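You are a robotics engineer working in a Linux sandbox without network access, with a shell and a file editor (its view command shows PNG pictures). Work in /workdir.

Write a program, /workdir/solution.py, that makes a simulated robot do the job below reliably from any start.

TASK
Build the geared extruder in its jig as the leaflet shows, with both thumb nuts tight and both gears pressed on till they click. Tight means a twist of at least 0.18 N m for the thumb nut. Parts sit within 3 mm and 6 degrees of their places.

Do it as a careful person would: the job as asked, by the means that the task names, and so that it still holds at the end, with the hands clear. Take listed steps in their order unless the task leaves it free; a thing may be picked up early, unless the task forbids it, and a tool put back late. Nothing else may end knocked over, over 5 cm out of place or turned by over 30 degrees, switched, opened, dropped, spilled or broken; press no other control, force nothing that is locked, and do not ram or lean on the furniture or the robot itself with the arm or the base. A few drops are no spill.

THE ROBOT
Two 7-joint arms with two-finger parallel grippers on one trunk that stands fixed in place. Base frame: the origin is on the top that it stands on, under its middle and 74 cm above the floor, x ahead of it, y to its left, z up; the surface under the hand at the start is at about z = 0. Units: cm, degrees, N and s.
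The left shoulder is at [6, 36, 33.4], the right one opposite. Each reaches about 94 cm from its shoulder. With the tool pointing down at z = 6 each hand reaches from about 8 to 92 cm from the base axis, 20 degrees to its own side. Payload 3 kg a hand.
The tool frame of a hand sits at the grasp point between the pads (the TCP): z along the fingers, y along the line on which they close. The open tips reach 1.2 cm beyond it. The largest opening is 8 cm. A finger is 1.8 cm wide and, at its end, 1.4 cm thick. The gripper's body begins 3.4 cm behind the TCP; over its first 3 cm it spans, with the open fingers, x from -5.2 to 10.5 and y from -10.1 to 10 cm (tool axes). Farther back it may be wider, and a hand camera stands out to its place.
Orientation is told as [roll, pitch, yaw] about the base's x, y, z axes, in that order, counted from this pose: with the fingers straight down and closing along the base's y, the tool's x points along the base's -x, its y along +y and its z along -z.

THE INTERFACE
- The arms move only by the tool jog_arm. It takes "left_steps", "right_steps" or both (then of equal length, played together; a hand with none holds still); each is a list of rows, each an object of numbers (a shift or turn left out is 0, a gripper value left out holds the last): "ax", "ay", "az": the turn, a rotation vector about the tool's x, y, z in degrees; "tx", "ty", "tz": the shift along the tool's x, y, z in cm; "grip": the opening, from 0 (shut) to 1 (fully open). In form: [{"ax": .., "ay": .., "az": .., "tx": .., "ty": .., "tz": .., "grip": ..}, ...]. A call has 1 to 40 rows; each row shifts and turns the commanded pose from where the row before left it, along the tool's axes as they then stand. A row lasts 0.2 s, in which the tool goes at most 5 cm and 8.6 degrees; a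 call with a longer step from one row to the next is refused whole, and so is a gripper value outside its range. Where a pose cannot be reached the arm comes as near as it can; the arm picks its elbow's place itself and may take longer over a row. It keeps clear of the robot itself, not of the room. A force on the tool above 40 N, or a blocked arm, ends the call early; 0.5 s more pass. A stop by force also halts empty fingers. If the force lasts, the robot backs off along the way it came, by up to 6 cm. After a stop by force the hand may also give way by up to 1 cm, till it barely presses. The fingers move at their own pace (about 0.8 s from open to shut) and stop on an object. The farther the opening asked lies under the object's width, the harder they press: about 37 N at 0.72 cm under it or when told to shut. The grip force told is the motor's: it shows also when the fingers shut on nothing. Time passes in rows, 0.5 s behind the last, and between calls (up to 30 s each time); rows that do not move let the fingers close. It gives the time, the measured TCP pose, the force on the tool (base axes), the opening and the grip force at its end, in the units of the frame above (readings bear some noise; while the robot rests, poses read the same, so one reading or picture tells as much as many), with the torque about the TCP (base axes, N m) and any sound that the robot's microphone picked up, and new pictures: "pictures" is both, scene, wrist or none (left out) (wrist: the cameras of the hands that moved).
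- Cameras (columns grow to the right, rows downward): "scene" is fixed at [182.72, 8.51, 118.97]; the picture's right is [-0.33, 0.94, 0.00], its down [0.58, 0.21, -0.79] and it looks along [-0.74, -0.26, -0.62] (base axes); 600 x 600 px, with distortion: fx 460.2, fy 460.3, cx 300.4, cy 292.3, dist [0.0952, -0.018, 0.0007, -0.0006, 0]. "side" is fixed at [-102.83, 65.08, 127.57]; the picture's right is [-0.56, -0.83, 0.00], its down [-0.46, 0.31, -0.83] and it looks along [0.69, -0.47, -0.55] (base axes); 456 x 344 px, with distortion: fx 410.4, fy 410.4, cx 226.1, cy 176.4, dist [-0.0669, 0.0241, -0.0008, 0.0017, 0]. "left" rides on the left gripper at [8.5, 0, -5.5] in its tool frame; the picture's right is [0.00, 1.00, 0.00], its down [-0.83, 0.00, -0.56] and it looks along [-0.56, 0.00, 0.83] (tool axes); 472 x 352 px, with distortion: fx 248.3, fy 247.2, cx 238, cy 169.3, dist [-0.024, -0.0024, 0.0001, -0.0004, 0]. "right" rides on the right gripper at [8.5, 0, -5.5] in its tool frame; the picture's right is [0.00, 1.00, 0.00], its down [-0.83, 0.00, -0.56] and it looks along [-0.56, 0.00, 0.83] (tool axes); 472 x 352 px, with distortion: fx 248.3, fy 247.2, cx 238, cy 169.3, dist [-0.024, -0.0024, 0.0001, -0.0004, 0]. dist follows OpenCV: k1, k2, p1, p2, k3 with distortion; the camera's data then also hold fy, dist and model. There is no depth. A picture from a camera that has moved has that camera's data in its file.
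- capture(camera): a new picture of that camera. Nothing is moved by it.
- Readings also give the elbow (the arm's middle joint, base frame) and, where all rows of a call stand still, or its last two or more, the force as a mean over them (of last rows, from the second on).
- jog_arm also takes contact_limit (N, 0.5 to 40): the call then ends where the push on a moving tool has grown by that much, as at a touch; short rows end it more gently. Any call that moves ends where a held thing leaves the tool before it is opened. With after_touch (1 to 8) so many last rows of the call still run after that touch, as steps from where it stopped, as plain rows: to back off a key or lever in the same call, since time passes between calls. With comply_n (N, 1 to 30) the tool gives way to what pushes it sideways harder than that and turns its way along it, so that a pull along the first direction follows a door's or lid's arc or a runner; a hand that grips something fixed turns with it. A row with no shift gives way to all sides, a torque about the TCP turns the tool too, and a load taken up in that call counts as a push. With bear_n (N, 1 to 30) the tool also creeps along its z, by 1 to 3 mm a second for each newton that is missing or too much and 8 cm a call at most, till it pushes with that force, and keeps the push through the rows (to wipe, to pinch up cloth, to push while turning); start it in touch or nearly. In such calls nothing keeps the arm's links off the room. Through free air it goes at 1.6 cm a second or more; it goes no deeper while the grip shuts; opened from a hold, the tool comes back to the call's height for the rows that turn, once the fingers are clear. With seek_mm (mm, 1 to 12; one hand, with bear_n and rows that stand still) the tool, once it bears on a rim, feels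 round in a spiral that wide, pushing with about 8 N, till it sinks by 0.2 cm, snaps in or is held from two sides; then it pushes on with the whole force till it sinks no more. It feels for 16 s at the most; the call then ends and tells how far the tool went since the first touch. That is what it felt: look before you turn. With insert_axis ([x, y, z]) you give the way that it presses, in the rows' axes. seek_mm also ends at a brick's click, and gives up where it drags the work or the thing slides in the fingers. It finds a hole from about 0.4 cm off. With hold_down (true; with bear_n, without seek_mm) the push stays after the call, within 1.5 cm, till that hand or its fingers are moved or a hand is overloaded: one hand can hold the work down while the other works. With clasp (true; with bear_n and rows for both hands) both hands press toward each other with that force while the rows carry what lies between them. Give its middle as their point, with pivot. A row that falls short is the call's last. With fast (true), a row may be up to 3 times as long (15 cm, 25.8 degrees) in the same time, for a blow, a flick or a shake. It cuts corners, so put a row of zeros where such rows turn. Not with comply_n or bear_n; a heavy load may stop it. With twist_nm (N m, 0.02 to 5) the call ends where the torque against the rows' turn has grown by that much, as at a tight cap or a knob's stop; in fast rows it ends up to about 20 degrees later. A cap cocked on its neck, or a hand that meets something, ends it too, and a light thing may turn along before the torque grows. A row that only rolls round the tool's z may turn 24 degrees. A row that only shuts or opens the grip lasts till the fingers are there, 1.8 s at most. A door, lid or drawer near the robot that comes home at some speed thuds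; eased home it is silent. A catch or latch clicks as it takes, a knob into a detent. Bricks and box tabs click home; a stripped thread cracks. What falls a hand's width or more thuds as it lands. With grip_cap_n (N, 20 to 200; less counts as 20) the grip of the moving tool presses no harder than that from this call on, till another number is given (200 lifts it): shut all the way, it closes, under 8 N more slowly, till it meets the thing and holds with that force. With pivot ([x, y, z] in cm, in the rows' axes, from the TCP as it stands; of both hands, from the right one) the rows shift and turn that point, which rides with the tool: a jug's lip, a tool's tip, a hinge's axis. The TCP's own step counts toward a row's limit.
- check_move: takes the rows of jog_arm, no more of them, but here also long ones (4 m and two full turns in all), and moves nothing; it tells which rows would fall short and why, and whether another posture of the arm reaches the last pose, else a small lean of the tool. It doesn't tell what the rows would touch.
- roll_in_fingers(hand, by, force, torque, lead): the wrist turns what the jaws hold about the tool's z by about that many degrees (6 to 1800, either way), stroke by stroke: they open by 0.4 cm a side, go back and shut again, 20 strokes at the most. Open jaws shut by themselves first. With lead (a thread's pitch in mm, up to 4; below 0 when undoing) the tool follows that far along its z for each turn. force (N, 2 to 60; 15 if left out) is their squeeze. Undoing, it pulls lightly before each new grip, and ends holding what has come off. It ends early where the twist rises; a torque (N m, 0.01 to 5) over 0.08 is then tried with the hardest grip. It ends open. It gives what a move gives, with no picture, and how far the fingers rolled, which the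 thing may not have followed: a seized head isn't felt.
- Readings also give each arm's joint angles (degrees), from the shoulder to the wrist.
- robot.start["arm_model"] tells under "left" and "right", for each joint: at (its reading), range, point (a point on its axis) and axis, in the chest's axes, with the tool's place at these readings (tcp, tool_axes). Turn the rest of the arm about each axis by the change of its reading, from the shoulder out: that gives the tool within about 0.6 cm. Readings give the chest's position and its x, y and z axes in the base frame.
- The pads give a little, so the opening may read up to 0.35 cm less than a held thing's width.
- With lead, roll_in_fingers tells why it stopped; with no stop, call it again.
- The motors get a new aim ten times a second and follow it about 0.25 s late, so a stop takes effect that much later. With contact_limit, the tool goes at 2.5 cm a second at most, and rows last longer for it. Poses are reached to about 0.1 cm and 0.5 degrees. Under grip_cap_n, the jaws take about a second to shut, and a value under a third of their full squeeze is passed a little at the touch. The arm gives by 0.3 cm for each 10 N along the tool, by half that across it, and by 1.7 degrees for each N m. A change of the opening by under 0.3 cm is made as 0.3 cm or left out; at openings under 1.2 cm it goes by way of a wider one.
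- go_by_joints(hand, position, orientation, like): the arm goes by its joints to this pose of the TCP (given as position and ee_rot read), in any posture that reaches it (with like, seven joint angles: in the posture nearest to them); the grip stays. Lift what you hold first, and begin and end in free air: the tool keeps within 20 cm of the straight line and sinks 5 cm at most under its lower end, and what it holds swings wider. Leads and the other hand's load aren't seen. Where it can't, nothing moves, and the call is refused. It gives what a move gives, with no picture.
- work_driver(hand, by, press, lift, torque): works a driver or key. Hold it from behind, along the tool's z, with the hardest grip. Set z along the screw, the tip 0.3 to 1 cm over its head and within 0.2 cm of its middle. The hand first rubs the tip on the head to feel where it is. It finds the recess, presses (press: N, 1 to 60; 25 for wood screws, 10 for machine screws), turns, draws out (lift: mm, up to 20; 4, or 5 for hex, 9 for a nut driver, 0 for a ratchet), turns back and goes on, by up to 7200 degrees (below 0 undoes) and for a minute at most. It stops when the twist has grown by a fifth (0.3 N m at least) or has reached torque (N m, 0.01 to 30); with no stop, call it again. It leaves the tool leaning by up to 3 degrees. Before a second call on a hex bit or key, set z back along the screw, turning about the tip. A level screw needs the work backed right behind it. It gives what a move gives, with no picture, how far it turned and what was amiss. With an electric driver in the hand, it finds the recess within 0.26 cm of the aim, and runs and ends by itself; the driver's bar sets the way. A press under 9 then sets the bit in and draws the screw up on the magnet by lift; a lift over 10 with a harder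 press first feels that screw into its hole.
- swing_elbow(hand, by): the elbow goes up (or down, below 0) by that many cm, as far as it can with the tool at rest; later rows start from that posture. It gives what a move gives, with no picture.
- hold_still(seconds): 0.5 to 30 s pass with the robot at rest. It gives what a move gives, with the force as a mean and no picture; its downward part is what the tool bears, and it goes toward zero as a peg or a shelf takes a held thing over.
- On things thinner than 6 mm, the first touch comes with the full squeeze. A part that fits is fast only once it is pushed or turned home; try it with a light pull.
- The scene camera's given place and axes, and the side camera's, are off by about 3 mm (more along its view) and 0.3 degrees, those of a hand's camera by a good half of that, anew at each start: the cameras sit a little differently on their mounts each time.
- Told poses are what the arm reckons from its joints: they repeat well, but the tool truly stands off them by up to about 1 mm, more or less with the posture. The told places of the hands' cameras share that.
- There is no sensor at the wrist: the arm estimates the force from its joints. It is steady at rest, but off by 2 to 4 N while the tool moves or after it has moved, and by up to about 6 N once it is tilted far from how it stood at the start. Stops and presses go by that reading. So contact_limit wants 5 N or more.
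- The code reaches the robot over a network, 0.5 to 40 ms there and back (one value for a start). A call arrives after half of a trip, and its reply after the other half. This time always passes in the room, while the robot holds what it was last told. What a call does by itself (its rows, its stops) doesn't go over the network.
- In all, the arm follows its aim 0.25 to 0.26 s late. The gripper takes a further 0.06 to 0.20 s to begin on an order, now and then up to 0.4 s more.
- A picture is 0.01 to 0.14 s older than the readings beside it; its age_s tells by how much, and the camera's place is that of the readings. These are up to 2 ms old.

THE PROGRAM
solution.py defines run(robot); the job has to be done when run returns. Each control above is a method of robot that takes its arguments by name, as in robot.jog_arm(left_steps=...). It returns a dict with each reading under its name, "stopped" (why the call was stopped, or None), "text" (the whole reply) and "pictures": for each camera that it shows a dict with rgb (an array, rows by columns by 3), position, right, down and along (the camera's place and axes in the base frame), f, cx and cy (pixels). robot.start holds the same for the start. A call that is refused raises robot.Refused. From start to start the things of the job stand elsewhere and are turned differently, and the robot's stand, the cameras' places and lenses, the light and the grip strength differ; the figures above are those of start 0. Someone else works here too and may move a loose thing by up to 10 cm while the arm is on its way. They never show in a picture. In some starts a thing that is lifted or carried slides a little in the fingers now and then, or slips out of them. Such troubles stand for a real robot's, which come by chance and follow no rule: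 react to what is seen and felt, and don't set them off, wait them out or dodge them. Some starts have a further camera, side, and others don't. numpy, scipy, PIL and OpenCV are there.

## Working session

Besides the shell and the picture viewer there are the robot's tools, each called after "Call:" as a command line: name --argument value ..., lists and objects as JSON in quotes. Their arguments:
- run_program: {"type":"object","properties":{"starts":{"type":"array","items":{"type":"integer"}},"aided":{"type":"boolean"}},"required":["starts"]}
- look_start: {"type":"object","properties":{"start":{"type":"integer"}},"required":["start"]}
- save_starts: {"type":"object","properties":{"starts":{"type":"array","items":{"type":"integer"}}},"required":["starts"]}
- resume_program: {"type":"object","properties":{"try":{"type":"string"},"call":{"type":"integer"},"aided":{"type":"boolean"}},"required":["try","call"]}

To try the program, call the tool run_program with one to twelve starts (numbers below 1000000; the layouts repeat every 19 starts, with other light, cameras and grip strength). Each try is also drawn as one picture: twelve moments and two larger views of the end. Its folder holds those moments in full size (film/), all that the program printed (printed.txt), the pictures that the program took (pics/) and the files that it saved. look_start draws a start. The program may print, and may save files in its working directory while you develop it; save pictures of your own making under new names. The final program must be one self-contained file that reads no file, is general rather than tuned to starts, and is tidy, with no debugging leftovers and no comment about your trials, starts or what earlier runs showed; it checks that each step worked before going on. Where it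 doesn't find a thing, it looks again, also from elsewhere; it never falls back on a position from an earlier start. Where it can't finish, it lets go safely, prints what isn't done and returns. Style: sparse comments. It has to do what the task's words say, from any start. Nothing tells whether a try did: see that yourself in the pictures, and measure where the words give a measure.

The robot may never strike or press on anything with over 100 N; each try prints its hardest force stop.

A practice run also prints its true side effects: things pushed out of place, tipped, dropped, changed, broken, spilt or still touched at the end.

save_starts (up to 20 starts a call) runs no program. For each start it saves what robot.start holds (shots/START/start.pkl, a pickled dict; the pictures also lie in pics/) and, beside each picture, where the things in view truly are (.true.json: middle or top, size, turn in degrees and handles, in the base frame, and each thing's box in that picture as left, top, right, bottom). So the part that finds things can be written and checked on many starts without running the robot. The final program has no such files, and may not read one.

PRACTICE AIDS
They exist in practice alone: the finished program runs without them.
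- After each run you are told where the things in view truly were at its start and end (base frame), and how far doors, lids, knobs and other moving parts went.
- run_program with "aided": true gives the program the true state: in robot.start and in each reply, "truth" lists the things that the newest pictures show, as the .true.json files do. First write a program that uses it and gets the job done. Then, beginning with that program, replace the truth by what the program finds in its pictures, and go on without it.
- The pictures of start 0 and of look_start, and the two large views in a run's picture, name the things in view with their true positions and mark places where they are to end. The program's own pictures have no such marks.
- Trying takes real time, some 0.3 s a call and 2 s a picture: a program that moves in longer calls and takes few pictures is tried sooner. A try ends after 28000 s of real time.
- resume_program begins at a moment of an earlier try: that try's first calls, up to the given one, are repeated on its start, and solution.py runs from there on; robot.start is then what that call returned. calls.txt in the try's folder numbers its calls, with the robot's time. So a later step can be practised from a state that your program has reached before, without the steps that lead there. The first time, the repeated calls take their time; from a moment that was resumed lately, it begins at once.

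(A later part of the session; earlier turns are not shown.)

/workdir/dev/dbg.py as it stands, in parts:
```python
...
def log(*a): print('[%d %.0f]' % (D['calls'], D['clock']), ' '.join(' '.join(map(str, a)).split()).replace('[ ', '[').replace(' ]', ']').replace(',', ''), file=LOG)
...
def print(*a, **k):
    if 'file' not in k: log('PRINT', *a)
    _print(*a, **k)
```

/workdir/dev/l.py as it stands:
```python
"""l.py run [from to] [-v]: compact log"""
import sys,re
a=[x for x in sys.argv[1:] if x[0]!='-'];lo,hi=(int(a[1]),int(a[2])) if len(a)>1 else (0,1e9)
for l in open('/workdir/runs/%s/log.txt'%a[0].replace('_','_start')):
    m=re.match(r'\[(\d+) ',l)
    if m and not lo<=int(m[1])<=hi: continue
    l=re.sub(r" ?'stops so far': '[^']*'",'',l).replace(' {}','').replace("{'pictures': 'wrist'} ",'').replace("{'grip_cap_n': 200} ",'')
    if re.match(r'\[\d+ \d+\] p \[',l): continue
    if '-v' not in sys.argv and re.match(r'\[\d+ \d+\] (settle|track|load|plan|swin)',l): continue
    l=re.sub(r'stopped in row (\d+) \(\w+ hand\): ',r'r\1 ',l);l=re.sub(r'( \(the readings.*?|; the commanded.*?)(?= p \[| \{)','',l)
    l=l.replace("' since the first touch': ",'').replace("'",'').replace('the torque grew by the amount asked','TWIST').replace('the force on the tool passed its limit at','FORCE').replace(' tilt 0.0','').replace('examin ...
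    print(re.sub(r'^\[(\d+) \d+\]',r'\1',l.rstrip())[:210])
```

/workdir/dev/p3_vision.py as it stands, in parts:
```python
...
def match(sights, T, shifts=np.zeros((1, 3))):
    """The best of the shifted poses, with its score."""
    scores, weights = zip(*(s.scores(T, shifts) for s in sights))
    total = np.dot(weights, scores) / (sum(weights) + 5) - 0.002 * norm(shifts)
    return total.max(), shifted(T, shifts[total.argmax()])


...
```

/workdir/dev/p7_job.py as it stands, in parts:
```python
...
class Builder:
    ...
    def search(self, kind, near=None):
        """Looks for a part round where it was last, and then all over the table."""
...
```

View /tmp/a.jpg

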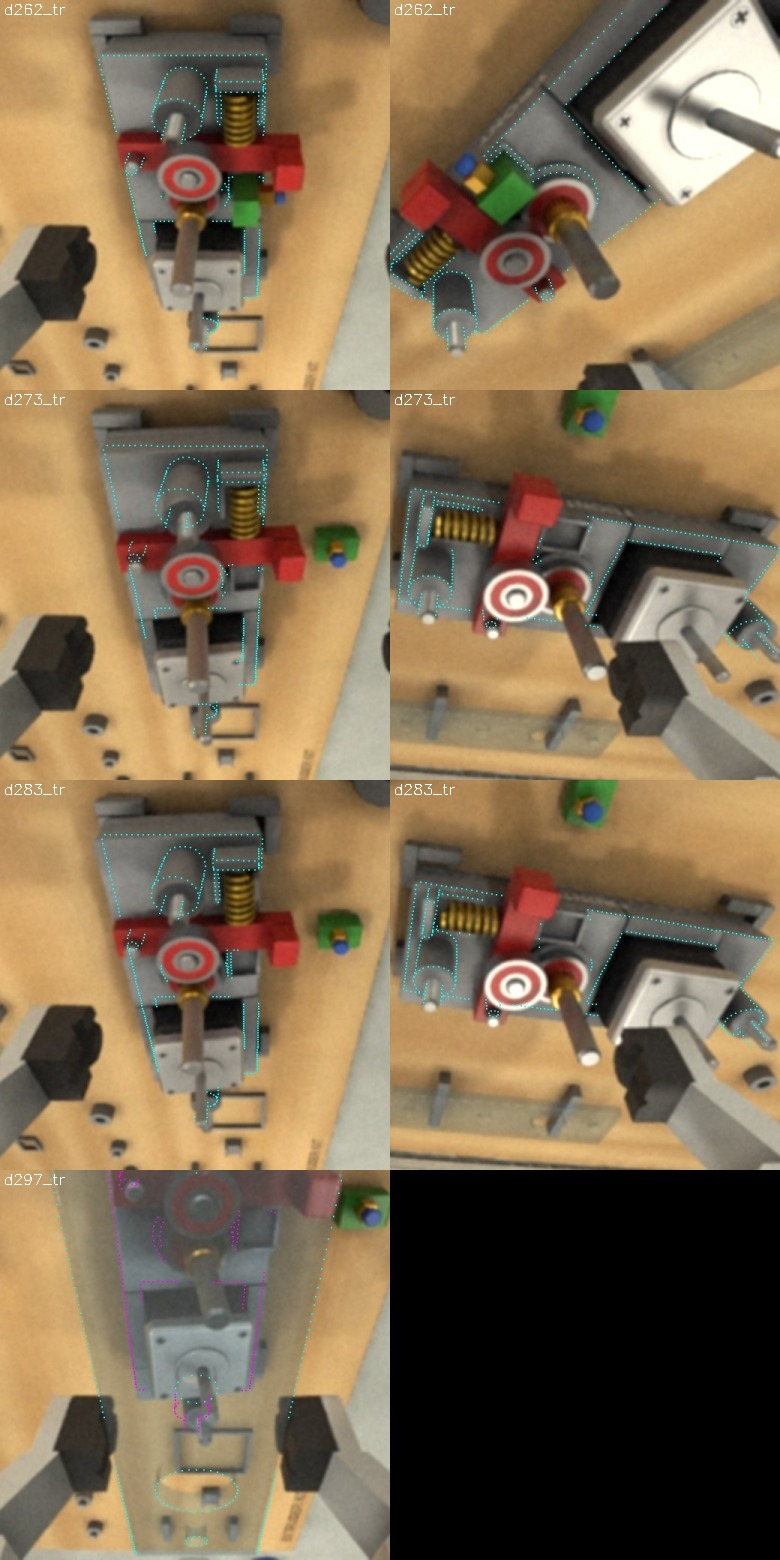

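```bash
cd /workdir
cat > dev/stats.py <<'E'
import sys,re,glob,numpy as np,collections
S=collections.defaultdict(list)
for r in sys.argv[1:]:
  for f in sorted(glob.glob('/workdir/runs/%s_start*/log.txt'%r)):
    step=''
    for l in open(f):
        if 'FORCE' in l or 'passed its limit' in l: break
        m=re.search(r'STEP \d+ (.*) real',l)
        if m: step=m[1]
        m=re.match(r'\[(\d+) \d+\] (examine (.*?)|load gap .*? score) (\d\.\d\d) .*err \[(.*?)\]',l)
        if m and float(m[4])>.33:
            S[('ex',m[3]) if m[3] else ('ld',step.split()[-1])].append((np.array(m[5].split(),float),float(m[4]),f.split('/')[3]+':'+m[1]))
for k,v in sorted(S.items()):
    e=np.array([x[0] for x in v]);s=np.array([x[1] for x in v])
    bad=sorted(v,key=lambda x:-np.abs(x[0]).max())[:3]
    print(k,len(v),'rms',np.sqrt((e**2).mean(0)).round(2),'sc %.2f..%.2f'%(s.min(),s.max()),' '.join('%s(%.2f)'%(b[2].replace('_start','_'),np.abs(b[0]).max()) for b in bad if np.abs(b[0]).max()>.17))
E
python3 dev/stats.py 024 026; cat dev/p3_vision.py; cat dev/off.py
```

```text
('ex', 'bearing') 59 rms [0.5  0.18 1.11] sc 0.34..0.85 026_11:66(8.50)
('ex', 'cover plate') 20 rms [0.04 0.07 0.08] sc 0.38..0.50 026_8:350(0.25) 026_3:343(0.22)
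('ex', 'drive shaft') 27 rms [0.03 0.06 0.05] sc 0.43..0.75 026_4:225(0.25)
('ex', 'filament guide') 23 rms [1.27 0.05 0.05] sc 0.38..0.79 026_3:277(6.11)
('ex', 'idler arm') 41 rms [0.04 0.48 0.06] sc 0.36..0.80 026_8:131(3.05)
('ex', 'large gear') 10 rms [0.05 0.05 0.06] sc 0.74..0.81 
('ex', 'motor') 36 rms [0.74 0.12 0.26] sc 0.34..0.72 024_6:26(4.40) 026_5:45(0.25)
('ex', 'small gear') 10 rms [0.04 0.05 0.04] sc 0.68..0.72 
('ex', 'spring') 39 rms [0.06 0.08 0.14] sc 0.50..0.67 026_11:240(0.52) 026_4:421(0.27) 026_11:294(0.22)
('ex', 'thumb nut') 28 rms [0.03 0.05 0.14] sc 0.43..0.84 026_8:430(0.52) 026_3:499(0.51)
('ld', 'arm') 35 rms [0.05 0.07 0.05] sc 0.52..0.77 026_5:119(0.19) 026_5:121(0.19)
('ld', 'bearing') 41 rms [0.06 0.05 0.1 ] sc 0.67..0.79 024_6:71(0.23) 024_6:73(0.19)
('ld', 'gear') 13 rms [0.05 0.05 0.07] sc 0.49..0.79 
('ld', 'guide') 18 rms [0.05 0.08 0.07] sc 0.60..0.76 026_4:457(0.18)
('ld', 'motor') 25 rms [0.07 0.05 0.13] sc 0.51..0.78 026_13:36(0.24) 026_13:44(0.23) 024_0:37(0.22)
('ld', 'nut') 23 rms [0.06 0.07 0.11] sc 0.36..0.64 026_3:507(0.50)
('ld', 'plate') 40 rms [0.04 0.06 0.07] sc 0.35..0.54 026_5:467(0.20)
('ld', 'shaft') 35 rms [0.04 0.05 0.08] sc 0.53..0.80 026_4:233(0.28) 026_4:235(0.27)
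('ld', 'spring') 26 rms [0.09 0.13 0.14] sc 0.36..0.68 026_11:248(0.45) 026_11:250(0.42) 026_4:410(0.24)

# ---------------------------------------------------------------- vision

WOOD = np.array([190.0, 150.0, 97.0], np.float32)
BINS = 8


def ramp(x, zero, one):
    return np.clip((x - zero) / (one - zero), 0, 1)


def wood_colour(rgb):
    image = cv2.blur(rgb, (3, 3)).astype(np.float32)
    r, g, b = image.transpose(2, 0, 1)
    wood = (r > 1.08 * g) & (r < 1.7 * g) & (b < 0.85 * g) & (b > 0.4 * g) & (r > 1.5 * b) & (g > 0.7 * np.median(g))
    return np.median(image[wood], 0) if wood.mean() > 0.03 else None


def camera_of(picture):
    u, _, vt = np.linalg.svd(np.c_[picture["right"], picture["down"], picture["along"]])
    return pose(picture["position"], u @ vt)


class View:
    """A wrist picture, white-balanced on the board's wood."""

    def __init__(self, picture, tool, gap, mount, wood):
        self.T = tool @ mount
        self.tool, self.fingers = tool, Body(None, tool, finger_shape(gap))
        self.focal = np.array([picture["f"], picture.get("fy", picture["f"])])
        self.centre = np.array([picture["cx"], picture["cy"]]) - 0.5
        self.lens = np.asarray(picture.get("dist", np.zeros(5)), float)
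        self.image = cv2.GaussianBlur(picture["rgb"].astype(np.float32) * (WOOD / wood), (0, 0), 0.65)
        self.size = np.array(self.image.shape[1::-1])
        gx, gy = (cv2.Scharr(self.image, -1, *d) / 16 for d in ((1, 0), (0, 1)))
        self.noise = float(np.median(norm(gx)))
        slopes = np.array([norm(gx * x + gy * y) for x, y in circle(1, 2 * BINS)[:BINS].tolist()])
        excess = (slopes - np.roll(slopes, BINS // 2, 0) - self.noise).clip(0)
        self.edges = excess / (excess + 10)

    def _distort(self, xy):
        k1, k2, p1, p2, k3 = self.lens
        x, y = xy[..., 0], xy[..., 1]
        r = x * x + y * y
        g = 1 + r * (k1 + r * (k2 + r * k3))
        return np.stack([x * g + 2 * p1 * x * y + p2 * (r + 2 * x * x), y * g + p1 * (r + 2 * y * y) + 2 * p2 * x * y], -1)

    def project(self, points):
        c = (points - self.T[:3, 3]) @ self.T[:3, :3]
        return self._distort((c[..., :2] / c[..., 2:].clip(0.5)).clip(-1.8, 1.8)) * self.focal + self.centre

    def depth(self, points):
        return (points - self.T[:3, 3]) @ self.T[:3, 2]

    def rays(self, pixels):
        seen = xy = (pixels - self.centre) / self.focal
        for _ in range(3):
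            xy = xy + seen - self._distort(xy)
        return xy @ self.T[:3, :2].T + self.T[:3, 2]

    def on_level(self, pixel, z):
        ray = self.rays(pixel)
        return self.T[:3, 3] + ray * (z - self.T[2, 3]) / min(ray[2], -0.05)

    def shows(self, pixels, margin=4):
        return ((pixels >= margin) & (pixels < self.size - 1 - margin)).all(-1)

    def at(self, image, pixels):
        x, y = np.moveaxis(np.rint(pixels).astype(int).clip(0, self.size - 1), -1, 0)
        return image[y, x]

    def tint(self, colour):
        """How much each pixel has the colour, from 0 to 1."""
        r, g, b = self.image.transpose(2, 0, 1) + 4
        warm, blue = r / g, b / g
        if colour == "red":
            return ramp(warm, 1.35, 1.65) * ramp(blue, 0.6, 0.72)
        if colour == "orange":
            return ramp(warm, 1.45, 1.75) * ramp(blue, 0.9, 0.78)
        if colour == "green":
            return ramp(warm, 0.98, 0.82) * ramp(blue, 1.05, 0.9)
        if colour == "black":
            return ramp(r, 135, 100) * np.maximum(ramp(blue, 0.66, 0.78), ramp(r, 70, 50)) * ramp(blue, 1.5, 1.3)
        if colour == "grey":
            return ramp(blue, 0.69, 0.76) * ramp(warm, 1.23, 1.16)
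        yellow = ramp(blue, 0.58, 0.46) * ramp(warm, 0.9, 1.05) * ramp(warm, 1.95, 1.7)
        return cv2.morphologyEx(yellow, cv2.MORPH_CLOSE, disc(3)) if colour == "coil" else yellow

    def depth_map(self, bodies, box=None):
        """The depth at which the fingers or the bodies block each pixel."""
        box = np.array([[0, 0], self.size]) if box is None else box
        nearest = np.full(self.size[::-1], 1e3, np.float32)
        for body in [self.fingers, *bodies]:
            eye = apply(inv(body.T), self.T[:3, 3])
            for solid in body.shape.solids:
                corners = apply(body.T, solid[2])
                pixels = self.project(corners) if self.depth(corners).min() > 0.5 else box
                x0, y0 = np.maximum(pixels.min(0) - 3, box[0]).astype(int)
                x1, y1 = np.minimum(pixels.max(0) + 4, box[1]).astype(int)
                if x0 < x1 and y0 < y1:
                    rays = self.rays(np.stack(np.meshgrid(np.arange(x0, x1), np.arange(y0, y1)), -1))
                    hit = body.shape.cast(eye, rays @ body.T[:3, :3], solid)[..., 0]
                    nearest[y0:y1, x0:x1] = np.minimum(nearest[y0:y1, x0:x1], hit)
        return cv2.erode(nearest, disc(2))

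    def blobs(self, colour, z, least, most, known=()):
        """Where patches of the colour, of an area in this range, lie at height z."""
        mask = (self.tint(colour) > 0.5) & (cv2.erode(self.depth_map(known), disc(4)) > 999)
        _, _, stats, centres = cv2.connectedComponentsWithStats(mask.astype(np.uint8))
        found = []
        for count, centre in zip(stats[1:, 4], centres[1:]):
            if count >= 12 and self.shows(centre, 5):
                p = self.on_level(centre, z)
                if least < count * (self.depth(p) / self.focal[0]) ** 2 < most:
                    found.append(p)
        return found

    def nearest_edges(self, image, pixels, normals, reach):
        """The offset to the likeliest edge along each normal, and the trust in it."""
        steps = np.arange(-reach - 1, reach + 1.01, 0.5)
        profile = 0
        for side in (-1, 0, 1):
            grid = (pixels + side * normals[:, ::-1] * [1, -1])[:, None] + steps[:, None] * normals[:, None]
            profile = profile + np.atleast_3d(cv2.remap(image, grid.astype(np.float32), None, cv2.INTER_CUBIC)) / 3
        slope = norm(profile[:, 2:] - profile[:, :-2])
        steps, inner = steps[2:-2], slope[:, 1:-1]
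        peak = (inner >= slope[:, 2:]) & (inner > slope[:, :-2])
        best = (peak * inner / (inner + 30) * np.exp(-0.5 * (steps / (0.7 * reach)) ** 2)).argmax(1)
        rows = np.arange(len(best))
        before, top, after = (slope[rows, best + i] for i in range(3))
        offset = steps[best] + 0.25 * ((before - after) / np.minimum(before - 2 * top + after, -1e-6)).clip(-1, 1)
        return offset, peak[rows, best] * ramp(top, 1.5 * self.noise + 1, 1.5 * self.noise + 9)


def disc(radius):
    return cv2.getStructuringElement(cv2.MORPH_ELLIPSE, (2 * radius + 1,) * 2)


def lattice(reach, step):
    axes = [np.arange(-round(r / step), round(r / step) + 1) * step for r in reach]
    return np.stack(np.meshgrid(*axes), -1).reshape(-1, 3)


def thinned(array, most):
    return array[::len(array) // most + 1]


class Sight:
    """One kind of part near one place in one view, behind whatever else is known to be there."""

    def __init__(self, view, kind, place, others, slack=2.0):
        self.view, self.kind, self.shape = view, kind, kind.shape
        radius = 1.5 * (kind.shape.radius() + slack) * view.focal[0] / max(view.depth(place), 3)
        box = (view.project(place) + [[-radius], [radius]]).clip(0, view.size)
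        self.blocked = view.depth_map(others, box)
        self.tint = view.tint(kind.colour) if any(kind.shape.tinted) else None

    def _clear(self, pixels, depth):
        return self.view.shows(pixels) & (0.98 * depth < self.view.at(self.blocked, pixels))

    def edges(self, T, most=2000):
        """The edge points in sight, their pixels and their normals in the picture."""
        eye = apply(inv(T), self.view.T[:3, 3])
        points, tangents = (thinned(a, most) for a in self.shape.edges_from(eye))
        world = apply(T, points)
        pixels = self.view.project(world)
        along = self.view.project(apply(T, points + 0.01 * tangents)) - pixels
        normals = unit(along)[:, ::-1] * [1, -1]
        seen = self._clear(pixels, self.view.depth(world)) & ~self.shape.hides(points, eye)
        if self.kind.colour == "coil":
            rays = self.view.rays(np.stack([pixels + normals, pixels - normals])) @ T[:3, :3]
            seen &= np.isinf(self.shape.cast(eye, rays).min(-1)).any(0)
        return world[seen], pixels[seen], normals[seen]

    def _patches(self, T):
        """Pixels that should have the part's colour, and pixels round it that should not."""
        corners = self.view.project(apply(T, self.shape.corners))
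        step = max(1.0, np.sqrt(np.prod(np.ptp(corners, axis=0) + 1)) / 22)
        low, high = corners.min(0) - 2 * step, corners.max(0) + 3 * step
        pixels = np.stack(np.meshgrid(*(np.arange(a, b, step) for a, b in zip(low, high))), -1)
        hits = self.shape.cast(apply(inv(T), self.view.T[:3, 3]), self.view.rays(pixels) @ T[:3, :3])
        depth = hits.min(-1)
        solid = np.isfinite(depth)
        inside = solid & np.array(self.shape.tinted)[hits.argmin(-1)]
        around = (cv2.dilate(inside.astype(np.uint8), disc(2)) > 0) & ~inside
        clear = self._clear(pixels, np.where(solid, depth, self.view.depth(apply(T, self.shape.corners)).min()))
        return pixels[inside & clear], pixels[around & clear]

    def scores(self, T, shifts=np.zeros((1, 3))):
        """How well the picture bears out the pose under each shift (0 to 1), and the weight of that."""
        view = self.view
        _, pixels, normals = self.edges(T, 300)
        if len(pixels) < 12:
            return np.zeros(len(shifts)), 0.0
        middle = apply(T, self.shape.middle())
        moves = np.rint(view.project(middle + shifts) - view.project(middle))
        _, first, back = np.unique(moves @ [1, 4096], return_index=True, return_inverse=True)
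        moves = moves[first][:, None]
        bins = np.rint(np.arctan2(normals[:, 1], normals[:, 0]) * BINS / np.pi).astype(int) % BINS
        x, y = np.moveaxis(np.rint(pixels + moves).astype(int).clip(0, view.size - 1), -1, 0)
        score = view.edges[bins, y, x].mean(1)
        if self.tint is not None:
            inside, around = self._patches(T)
            if min(len(inside), len(around)) > 3:
                means = [view.at(self.tint, thinned(p, 120) + moves).mean(1) for p in (inside, around)]
                share = 0.45 * min(1.0, len(inside) / 60)
                score = (1 - share) * score + share * (means[0] - means[1])
        return score[back], len(pixels)


def match(sights, T, shifts=np.zeros((1, 3))):
    """The best of the shifted poses, with its score."""
    scores, weights = zip(*(s.scores(T, shifts) for s in sights))
    total = np.dot(weights, scores) / (sum(weights) + 5) - 0.002 * norm(shifts)
    return total.max(), shifted(T, shifts[total.argmax()])


def turned(shape, T, R):
    """The pose with the same middle and the orientation R."""
    return pose(apply(T, shape.middle()) - R @ shape.middle(), R)


def climb(sights, T, axes, free, turns=(16, 8, 4)):
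    """Improves a pose by turns about the axes and by shifts along the free directions."""
    shape = sights[0].shape
    for turn in turns:
        step = 0.04 + 0.008 * turn
        shifts = lattice([4 * step * (i < len(free)) for i in range(3)], step)[:, :len(free)] @ np.array(free)
        for _ in range(5):
            options = [np.eye(3)] + [rot(axis * turn * side) for axis in axes for side in (1, -1)]
            results = [match(sights, turned(shape, T, R @ T[:3, :3]), shifts) for R in options]
            best = int(np.argmax([r[0] - 0.003 * (i > 0) for i, r in enumerate(results)]))
            score, T = results[best]
            if best == 0:
                break
    return score, T


def edge_equations(sight, T, reach):
    """Offsets of the picture's edges from the model's, their weights and their change with a shift of each point."""
    view = sight.view
    world, pixels, normals = sight.edges(T)
    if len(world) < 8:
        return np.zeros((0, 3)), np.zeros(0), np.zeros(0), np.zeros((0, 3))
    image = cv2.GaussianBlur(sight.tint, (0, 0), 1) * 100 if sight.kind.colour == "coil" else view.image
    offset, trust = view.nearest_edges(image, pixels, normals, reach)
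    slope = np.stack([np.sum((view.project(world + 1e-3 * e) - pixels) * normals, 1) for e in np.eye(3)], 1) / 1e-3
    return world, offset, trust / (1 + (offset / (0.4 * reach)) ** 2) ** 2, slope


def refine(sights, T, prior=None, spread=(1, 1, 1, 10, 10, 10), axes=np.eye(3), reaches=(3, 3, 2, 2, 1.5, 1.5)):
    """Fits a pose to the edges, drawn to a prior with this spread along and about the axes.

    The arm's small errors are allowed for in all views but the last, which the result agrees with."""
    shape = sights[0].shape
    prior = T if prior is None else prior
    drift = np.zeros((len(sights), 3))
    stiffness = 1 / np.r_[spread, np.full(drift.size - 3, 0.03), np.full(3, 0.003)] ** 2
    for reach in reaches:
        middle = apply(T, shape.middle())
        away = np.r_[(middle - apply(prior, shape.middle())) @ axes, rotvec(T @ inv(prior)) @ axes, drift.ravel()]
        H, b = np.diag(stiffness), -stiffness * away
        for i, sight in enumerate(sights):
            world, offset, weight, slope = edge_equations(sight, shifted(T, drift[i]), reach)
            J = np.zeros((len(world), len(b)))
            J[:, :6] = np.c_[slope @ axes, np.radians(np.cross(world - middle, slope)) @ axes]
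            J[:, 6 + 3 * i:9 + 3 * i] = slope
            H += J.T @ (J * weight[:, None])
            b += J.T @ (weight * offset)
        step = np.linalg.solve(H, b)
        T = shifted(turned(shape, T, rot(axes @ step[3:6]) @ T[:3, :3]), axes @ step[:3])
        drift += step[6:].reshape(-1, 3)
    return T


def calibrate(views, T, mount):
    """Fits the camera's place on the hand together with the frame's pose, from views all round it."""
    sights = [Sight(view, FRAME, T[:3, 3], []) for view in views]
    stiffness = 1 / np.r_[[1, 1, 0.01, 0.01, 0.01, 5], [0.3] * 3, [0.3] * 3, [0.02] * 3 * len(views)] ** 2
    offsets = [match([sight], T, lattice((1.5, 1.5, 0), 0.06))[1][:3, 3] - T[:3, 3] for sight in sights]
    total = np.r_[np.zeros(12), np.ravel(offsets)]
    for reach in (4, 4, 3, 3, 2, 2, 1.5, 1.5):
        total[:6] = 0, 0, T[2, 3] - BOARD, *rotvec(swing(EZ, T[:3, 2]))
        H, b = np.diag(stiffness), -stiffness * total
        for i, sight in enumerate(sights):
            camera = sight.view.T = sight.view.tool @ mount
            own = slice(12 + 3 * i, 15 + 3 * i)
            world, offset, weight, slope = edge_equations(sight, shifted(T, total[own]), reach)
            J = np.zeros((len(world), len(b)))
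            J[:, :6] = np.c_[slope, np.radians(np.cross(world - T[:3, 3], slope))]
            J[:, 6:9] = -slope @ camera[:3, :3]
            J[:, 9:12] = -np.radians(np.cross(world - camera[:3, 3], slope)) @ camera[:3, :3]
            J[:, own] = slope
            H += J.T @ (J * weight[:, None])
            b += J.T @ (weight * offset)
        step = np.linalg.solve(H, b)
        total += step
        T = pose(T[:3, 3] + step[:3], rot(step[3:6]) @ T[:3, :3])
        mount = mount @ pose(step[6:9], rot(step[9:12]))
    return T, mount


"""offline replay: exec this. events(run) -> list of Ev(name, part, views, world, truth, call, load)"""
import glob,pickle,sys,types
sys.path.insert(0,'/workdir/dev')
for _f in sorted(glob.glob('/workdir/dev/p[0-9]_*.py')): exec(compile(open(_f).read(),_f,'exec'))
from util import load,tile,save
np.set_printoptions(precision=2,suppress=True,linewidth=200)
KINDS={k.name:k for k in WANTED}
NM = {'motor': 'extruder motor', 'bearing': 'sealed bearing', 'spring': 'idler spring'}
def mkworld(s):
    w=World(s['frame']);w.board.T=s['board'];w.leaflet.T=s['leaflet']
    for n,T,seat in s['parts']:
        w.parts.append(Body(KINDS[n],T));w.parts[-1].seat=seat
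    return w
class Ev:
    def __init__(s,run,pics,e):
        s.run=run;s.name,pi,s.metas,s.state,s.truth=e;s.pics=pics;s.world=mkworld(s.state);s.call=s.state['calls']
        s.part=s.world.parts[pi] if isinstance(pi,int) else s.world.frame if pi is None else None
        s.kind=s.part.kind if s.part else KINDS[pi]
    @property
    def views(s):
        if not hasattr(s,'_v'): s._v=[View(load(s.pics[i]),T,gap,s.state['arms'][side=='right'][0],wood) for i,T,gap,side,wood in s.metas]
        return s._v
    def true(s,T=None,kind=None):
        kind=kind or s.kind;T=s.part.T if T is None else T
        c=[t for t in s.truth if t['name']==NM.get(kind.name,kind.name)];m=apply(T,kind.shape.middle())
        return min(c,key=lambda t:norm(m-t['centre'])) if c else None
def events(run,name=None,kind=None):
    d='/workdir/runs/'+run;ev=pickle.load(open(d+'/events.pkl','rb'))
    pics=sorted([f for f in glob.glob(d+'/pics/*.png') if '/000_' not in f and ('left' in f or 'right' in f)],key=lambda f:int(f.split('/')[-1].split('_')[0]))
    import json
    P=np.array([json.load(open(f[:-3]+'json'))['position'] for f in pics]);ms={m[0]:m for e in ev for m in e[2]};found={};off=0
    for i in sorted(ms):
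        while norm(P[i+off]-apply(ms[i][1],CAMERA))>.8: off+=1
        found[i]=pics[i+off]
    pics=found
    out=[Ev(run,pics,e) for e in ev if name in (None,e[0])]
    return [e for e in out if kind in (None,e.kind)]
def brief(T): return '%s yaw %.1f tilt %.1f' % (T[:3, 3], yaw_of(T), angle_between(EZ, T[:3, 2]))
def draw(v,centre,r,items=(),px=400,text=''):
    """items: (sight,T)"""
    c=v.project(np.asarray(centre,float));k=px/(2*r);M=np.array([[k,0,px/2-k*c[0]],[0,k,px/2-k*c[1]]])
    im=cv2.warpAffine(v.image.clip(0,255).astype(np.uint8),M,(px,px),flags=cv2.INTER_CUBIC)
    for (sg,T),col in zip(items,[(0,255,255),(255,0,255),(0,255,0)]*5):
        for p in sg.edges(T)[1]:
            x,y=np.rint(M@np.r_[p,1]).astype(int)
            if 0<x<px and 0<y<px: im[y-1:y+1,x-1:x+1]=col
    cv2.putText(im,text,(3,14),0,.5,(255,255,255),1);return im
```

```bash
cd /workdir && python3 dev/l.py 026_11 62 80 -v| grep -v settle | head -14; echo; python3 dev/l.py 026_3 273 295 -v| grep -v settle| head -14; echo;  python3 dev/l.py 026_8 106 215 | head -30; echo; python3 dev/l.py 026_7 20 60 -v | grep -v -E "settle|spot [^m]"| head -24
```

```text
62 plan 0.17 left gap 3.8 yaw -84 lean 0 direct
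66 ex bearing 0.34 [53.48 2.49 9.7] yaw -9.2 tilt 89.4 | true [57.7 1.1 1.2] yaw -143.0 tilt 0 err [-3.83 1.3 8.5]
66 >> search
70 spot bearing 0.73 [57.96 1.18 1.02] yaw -7.9 tilt 14.8
74 ex bearing 0.72 [57.69 1.17 0.92] yaw -12.0 | true [57.7 1.1 1.2] yaw -143.0 tilt 0 err [-0.01 0.07 0.12]
74 plan 0.37 left gap 3.8 yaw -72 lean 0 direct
76 track bearing 0.66 moved [0. 0.02 -0.] -0.0

273 track frame 0.59 moved [-0.02 -0.01 -0.] 0.1
273 ex spring 0.58 [42.09 8.09 3.46] yaw -179.4 tilt 15.0 | true [42.1 8.1 3.6] yaw 0.0 tilt 37 err [-0.01 -0.01 -0.14]
273 MISFIT [0.09 -0.14 0.44] kit [-5.68 2.03 2.66] yaw -179.6 tilt 15.0
273 === STEP 7 filament guide real 1046
273 plan 0.27 left gap 2.8 yaw -38 lean 7 direct
277 ex filament guide 0.38 [46.51 -15.21 0.83] yaw 55.3 | true [52.2 -14.8 1.8] yaw -114.0 tilt 0 err [-6.11 -0.12 0.03]
277 plan 1.87 left gap 2.8 yaw -35 lean 12 direct
279 track filament guide 0.00 moved [0. 0. -0.] -0.0
279 PRINT filament guide: it is no longer where it was
279 >> recover
282 plan 2.79 right gap 2.8 yaw 145 lean 12 direct
288 ex filament guide 0.05 [44.93 -13.32 3.73] yaw -173.9 tilt 180.0 | true [52.2 -14.8 1.8] yaw -114.0 tilt 0 err [-6.95 1.08 0.93]
288 >> search
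292 spot filament guide 0.70 [52.9 -15.02 0.92] yaw 67.0 tilt 7.0

106 ex drive shaft 0.51 [46.29 6.1 3.09] yaw -0.0 | true [46.3 6.1 5.5] yaw -105.0 tilt 0 err [-0.01 -0. -0.01]
106 MISFIT [0.03 0.09 0.] kit [-1.39 0.05 2.29] yaw -0.0
106 === STEP 3 idler arm real 487
116 calibrated right [47.67 6.07 0.8] yaw -0.0 mount [8.59 0.11 -5.83]
119 ELBOW right 35 [84. -5. 9.] bend 44 0 [5 71 32 53 -38 49 -164]
121 ex idler arm 0.79 [85.09 -2.07 0.] yaw -177.6 | true [85.2 -4.9 1.0] yaw 3.0 tilt 0 err [0. -0.02 -0.]
122 ELBOW right 34 [85. -8. 5.] bend 45 5 [34 76 -29 48 28 48 10]
124 PRINT idler arm: it is no longer where it was
124 >> recover
131 ex idler arm 0.36 [88.21 -5.85 -0.96] yaw 175.5 tilt 19.0 | true [87.8 -11.4 1.0] yaw 4.0 tilt 0 err [-0.08 3.05 -0.33]
131 >> search
135 spot idler arm 0.76 [87.98 -8.58 -0.14] yaw 179.6 tilt 9.9
139 ex idler arm 0.80 [87.63 -8.51 -0.04] yaw -175.6 | true [87.8 -11.4 1.0] yaw 4.0 tilt 0 err [0.04 0.04 -0.05]
147 >> set_down
151 TOUCH p [46.08 -3.37 3.72] F [1.0 -0.6 1.3] Tz -0.05 gap 1.0
158 ex idler arm 0.71 [51.25 -0.6 0.83] yaw 120.0 | true [48.8 -2.0 1.8] yaw -60.0 tilt 0 err [-0.02 -0.03 0.03]
166 >> set_down
170 TOUCH p [45.77 -2.08 2.97] F [-1.4 -0.7 0.9] Tz -0.21 gap 1.02
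177 ex idler arm 0.73 [51.61 -2. 0.81] yaw 90.0 | true [48.8 -2.0 1.8] yaw -90.0 tilt 0 err [-0.04 -0. 0.01]
185 >> set_down
189 TOUCH p [48.75 -4.82 2.43] F [1.5 0.4 0.1] Tz -0.14 gap 1.28
196 ex idler arm 0.70 [48.76 -4.88 0.79] yaw -0.2 | true [48.8 -2.0 1.8] yaw 180.0 tilt 0 err [-0.03 -0.02 -0.02]
208 inserted None at [0.01 0.08 0.17] yaw 0.2
215 ex idler arm 0.76 [43.96 3.94 3.] yaw -0.9 | true [44.0 6.8 4.0] yaw 179.0 tilt 0 err [0.01 -0.01 -0.]
215 MISFIT [0.03 0. 0.] kit [-3.7 -2.13 2.2] yaw -0.9
215 === STEP 4 idler bearing real 856
Traceback (most recent call last):
  File "solution.py", line 1819, in run
    try: _run(Spy(robot))
         ~~~~^^^^^^^^^^^^

21 spot motor 0.50 [84.02 -6.72 0.61] yaw 60.9 tilt 15.6
21 === STEP 0 motor real 98
21 plan 4.70 right gap 5.6 yaw 151 lean 29 tips [0.6 0. 2.2] via [25.75 -2.07 0.74] yaw -90.0
22 { as far as the arm can: row 4 (row 4: the arm is stretched; short by 2.0 cm and 0.0 degrees)} p [68.63 0.01 27.69] F [-1.4 0.3 0.7] Tz 0.12 gap 8.0 [21.4 63.7 20.9 25.7 -8.1 109.1 32.4]
22 ELBOW left 171 [69. 0. 28.] bend 107 9 [21 64 21 26 -8 109 32]
31 calibrated right [47.72 6.05 0.8] yaw -0.2 mount [8.67 0.03 -5.69]
35 ex motor 0.27 [90.05 -3.11 2.44] yaw -104.8 tilt 107.1 | true [89.5 -1.6 3.2] yaw 173.0 tilt 0 err [-1.43 -3.85 -1.7]
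35 >> search
39 spot motor 0.52 [89.44 -1.46 0.55] yaw -7.0
42 ELBOW right 32 [86. -3. 11.] bend 26 0 [7 70 27 55 -39 31 -160]
43 swin {hand: right by: 30} p [86.26 -2.77 10.72] F [1.1 0.7 0.3] Tz 0.06 gap 8.0
44 ex motor 0.56 [89.46 -1.54 0.05] yaw 83.0 | true [89.5 -1.6 3.2] yaw 173.0 tilt 0 err [-0.04 0.06 0.06]
44 plan NONE
44 PRINT motor: the fingers cannot get at it
44 >> recover
47 plan NONE
51 ex motor 0.60 [89.44 -1.44 0.06] yaw 83.0 | true [89.5 -1.6 3.2] yaw 173.0 tilt 0 err [-0.06 0.16 0.07]
51 plan NONE
51 PRINT motor: the fingers cannot get at it
51 >> recover
54 plan NONE
58 swin {hand: right by: 30} p [86.24 -2.85 10.28] F [1.9 0.2 1.7] Tz -0.01 gap 8.0
59 ex motor 0.54 [89.52 -1.52 0.04] yaw -7.5 | true [89.5 -1.6 3.2] yaw 173.0 tilt 0 err [0.02 0.08 0.05]
59 plan NONE
```

```bash
cd /workdir && python3 dev/l.py 026_4 70 450 | grep -v -E "bear_n: 1\}|MISFIT" | cut -c1-150; python3 dev/l.py 026_13 0 2000 -v | grep -B4 -A3 "did not get"
```

```text
75 {bear_n: 30} p [46.41 5.95 5.02] F [-5.9 5.5 30.7] Tz 0.14 gap 1.2
82 ex bearing 0.83 [46.34 5.94 3.09] yaw -12.0 | true [46.4 5.9 3.4] yaw -110.0 tilt 0 err [-0.06 0.04 0.09]
82 === STEP 2 drive shaft real 358
86 ex drive shaft 0.71 [64.19 -2.96 0.97] yaw 12.0 | true [64.2 -3.0 3.4] yaw -180.0 tilt 0 err [-0.01 0.04 -0.03]
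95 STOP:r11 the held thing left the tool p [57.26 0.14 11.96] F [0.9 -0.4 0.8] Tz 0.12 gap 0.0
95 PRINT drive shaft: it slipped out of the fingers
95 >> recover
102 ex drive shaft 0.22 [56.94 0.11 4.73] yaw -18.4 tilt 16.9 | true [57.1 -2.0 1.4] yaw 85.0 tilt 94 err [0.41 2.52 5.62]
102 >> search
106 spot drive shaft 0.60 [59.35 -1.19 1.17] yaw -179.2 tilt 80.6
110 ex drive shaft 0.58 [59.36 -1.06 1.45] yaw -157.4 tilt 90.0 | true [57.1 -2.0 1.4] yaw 85.0 tilt 94 err [0.04 0.02 0.05]
119 >> set_down
123 TOUCH p [34.73 -6.03 2.43] F [0.6 0.1 3.1] Tz 0.11 gap 0.63
130 ex drive shaft 0.63 [35.13 -2.5 1.39] yaw -92.3 tilt 90.0 | true [35.0 -5.0 1.4] yaw 169.0 tilt 94 err [0.03 0.1 -0.01]
138 >> set_down
142 TOUCH p [34.7 -6.17 2.11] F [0.1 0.6 2.2] Tz 0.04 gap 0.63
149 ex drive shaft 0.62 [34.59 -2.5 1.42] yaw -87.3 tilt 90.0 | true [34.7 -5.0 1.4] yaw 174.0 tilt 94 err [0.01 0.1 0.02]
157 >> set_down
161 TOUCH p [34.68 -6.14 2.24] F [1.1 -0.2 1.6] Tz 0.13 gap 0.63
168 ex drive shaft 0.64 [34.62 -2.47 1.41] yaw -89.4 tilt 90.0 | true [34.7 -5.0 1.4] yaw 174.0 tilt 94 err [-0.05 0.13 0.01]
176 >> set_down
180 TOUCH p [34.63 -6.09 2.2] F [1.5 -0.1 1.8] Tz 0.07 gap 0.63
187 ex drive shaft 0.61 [34.59 -2.49 1.44] yaw -74.6 tilt 90.0 | true [34.6 -4.9 1.4] yaw 174.0 tilt 94 err [0.01 0.01 0.04]
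195 >> set_down
199 TOUCH p [34.72 -6.16 2.22] F [1.4 -0.5 2.5] Tz 0.07 gap 0.63
206 ex drive shaft 0.63 [34.73 -2.55 1.61] yaw -89.7 tilt 95.2 | true [34.7 -5.0 1.4] yaw 174.0 tilt 94 err [0.04 0.06 -0.01]
214 >> set_down
218 TOUCH p [34.67 -6.19 2.39] F [1.3 -1.1 2.1] Tz 0.13 gap 0.63
225 ex drive shaft 0.62 [35.13 -2.58 1.77] yaw -93.3 tilt 104.8 | true [35.0 -5.1 1.4] yaw 176.0 tilt 94 err [0.03 0.2 -0.25]
233 >> set_down
237 TOUCH p [34.22 -5.25 2.54] F [1.3 -1.2 3.1] Tz -0.08 gap 0.65
244 ex drive shaft 0.62 [36.58 -3.65 1.37] yaw -149.2 tilt 90.0 | true [34.5 -4.9 1.4] yaw 119.0 tilt 94 err [0.02 0.02 -0.03]
252 >> set_down
256 TOUCH p [35.93 -5.76 5.07] F [1.9 -3.0 3.6] Tz -0.18 gap 0.59
263 ex drive shaft 0.75 [34.6 -5.05 0.85] yaw 0.0 | true [34.6 -5.1 3.3] yaw 93.0 tilt 0 err [0. 0.05 -0.05]
275 TOUCH p [46.44 5.9 7.09] F [0.9 -1.1 1.2] Tz 0.06 gap 0.74
275 inserted None at [0.05 -0.05 0.07] yaw -0.2 tilt 0.3
282 ex drive shaft 0.53 [46.39 5.91 3.09] yaw -0.2 | true [46.4 5.9 5.5] yaw -165.0 tilt 0 err [-0.01 0.01 -0.01]
282 === STEP 3 idler arm real 999
282 >> search
290 spot idler arm 0.00 None
299 spot idler arm 0.00 None
299 PRINT idler arm: it is not to be seen
299 >> recover
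302 >> search
310 spot idler arm 0.62 [80.02 -17.42 3.07] yaw 135.0 tilt 173.0
315 ex idler arm 0.75 [80.18 -17.05 0.79] yaw 49.5 | true [78.0 -15.2 1.8] yaw -130.0 tilt 0 err [0.01 -0. -0.02]
326 calibrated right [47.7 5.99 0.8] yaw 0.1 mount [8.53 -0.01 -5.45]
330 ex idler arm 0.70 [80.25 -17. 0.82] yaw 49.4 | true [78.0 -15.2 1.8] yaw -130.0 tilt 0 err [0.08 0.06 0.02]
342 TOUCH p [43.99 3.6 5.01] F [-0.1 2.5 0.5] Tz -0.03 gap 1.31
343 {bear_n: 9 seek_mm: 3} SANK {[-0.04 0.08 -0.03]} p [43.96 3.67 4.36] F [-0.5 1.2 0.1] Tz -0.15 gap 1.31
343 inserted None at [0.04 0.17 -0.05] yaw -0.3 tilt 0.9
350 ex idler arm 0.72 [43.99 4. 3.01] yaw -1.4 | true [44.0 6.7 4.0] yaw 179.0 tilt 0 err [0.06 0.16 0.01]
350 === STEP 4 idler bearing real 1167
354 ex bearing 0.79 [75.71 -2.91 1.73] yaw 12.1 | true [75.7 -3.0 2.0] yaw -180.0 tilt 0 err [0.01 0.09 0.13]
366 TOUCH p [44.42 6.1 6.13] F [0.8 0.7 0.6] Tz -0.13 gap 2.22
367 {bear_n: 9 seek_mm: 3} SANK {[-0.07 0.16 -0.3]} p [44.35 6.25 5.8] F [0.7 -1.5 -0.6] Tz -0.04 gap 2.2
367 inserted None at [-0.08 0.11 0.51] yaw -0.4 tilt 0.7
374 ex bearing 0.80 [44.35 6.22 4.28] yaw 23.6 | true [44.3 6.1 4.6] yaw 106.0 tilt 2 err [0.05 0.12 0.08]
374 >> press
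380 {bear_n: 30} p [44.45 6.17 5.9] F [-6.8 -9.3 30.7] Tz 0.0 gap 1.16
387 ex bearing 0.74 [44.37 6.2 3.9] yaw -4.9 | true [44.4 6.1 4.2] yaw 107.0 tilt 0 err [-0.03 0.1 0.1]
387 === STEP 5 idler arm real 1359
391 ex idler arm 0.71 [44.04 4.12 2.95] yaw -0.7 | true [44.0 6.9 4.0] yaw 180.0 tilt 0 err [0.08 0.07 -0.05]
391 === STEP 6 spring real 1369
395 ex spring 0.65 [65.9 -10.7 1.33] yaw 164.7 tilt 15.0 | true [65.9 -10.9 1.4] yaw -15.0 tilt 11 err [0. 0.2 -0.07]
402 ex spring 0.67 [66.03 -10.76 1.59] yaw 164.8 | true [65.9 -10.9 1.4] yaw -15.0 tilt 11 err [0.13 0.14 0.19]
414 inserted None at [-0.02 -0.08 0.59] yaw -0.1 tilt 0.1
421 ex spring 0.55 [42.01 7.94 3.33] yaw 0.0 | true [42.1 8.0 3.6] yaw 0.0 tilt 34 err [-0.09 -0.06 -0.27]
421 === STEP 7 filament guide real 1459
427 ex filament guide 0.61 [85.6 0.61 0.12] yaw 116.0 | true [85.1 0.3 1.0] yaw -64.0 tilt 0 err [0.04 0.09 0.12]
436 >> set_down
440 TOUCH p [34.69 -4.57 3.17] F [0.9 1.4 -1.7] Tz -0.05 gap 1.29
447 ex filament guide 0.78 [34.71 -5.42 0.8] yaw -1.3 | true [34.7 -5.0 1.8] yaw 180.0 tilt 0 err [0.02 0.1 -0.]
511 plan 1.75 right gap 3.8 yaw 98 lean 0 direct
517 ex large gear 0.76 [9.97 7.47 0.88] yaw -6.8 | true [9.9 7.4 1.9] yaw -107.0 tilt 0 err [0.07 0.07 0.03]
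517 plan 1.15 right gap 3.8 yaw 99 lean 0 direct
518 { as far as the arm can: row 6 (row 6: the arm would meet the other arm; short by 2.2 cm and 0.0 degrees)} p [10.53 10.06 24.47] F [0.2 0.0 0.7] Tz 0.1 gap 8.0 [47.4 3.9 37.5 125.5 -2.5 71.4 -93.7]
519 PRINT large gear: the arm did not get there (None)
519 >> recover
522 plan 1.16 right gap 3.8 yaw 163 lean 0 direct
527 ex large gear 0.77 [9.94 7.41 0.91] yaw 14.4 | true [9.9 7.4 1.9] yaw -107.0 tilt 0 err [0.04 0.01 0.06]
```

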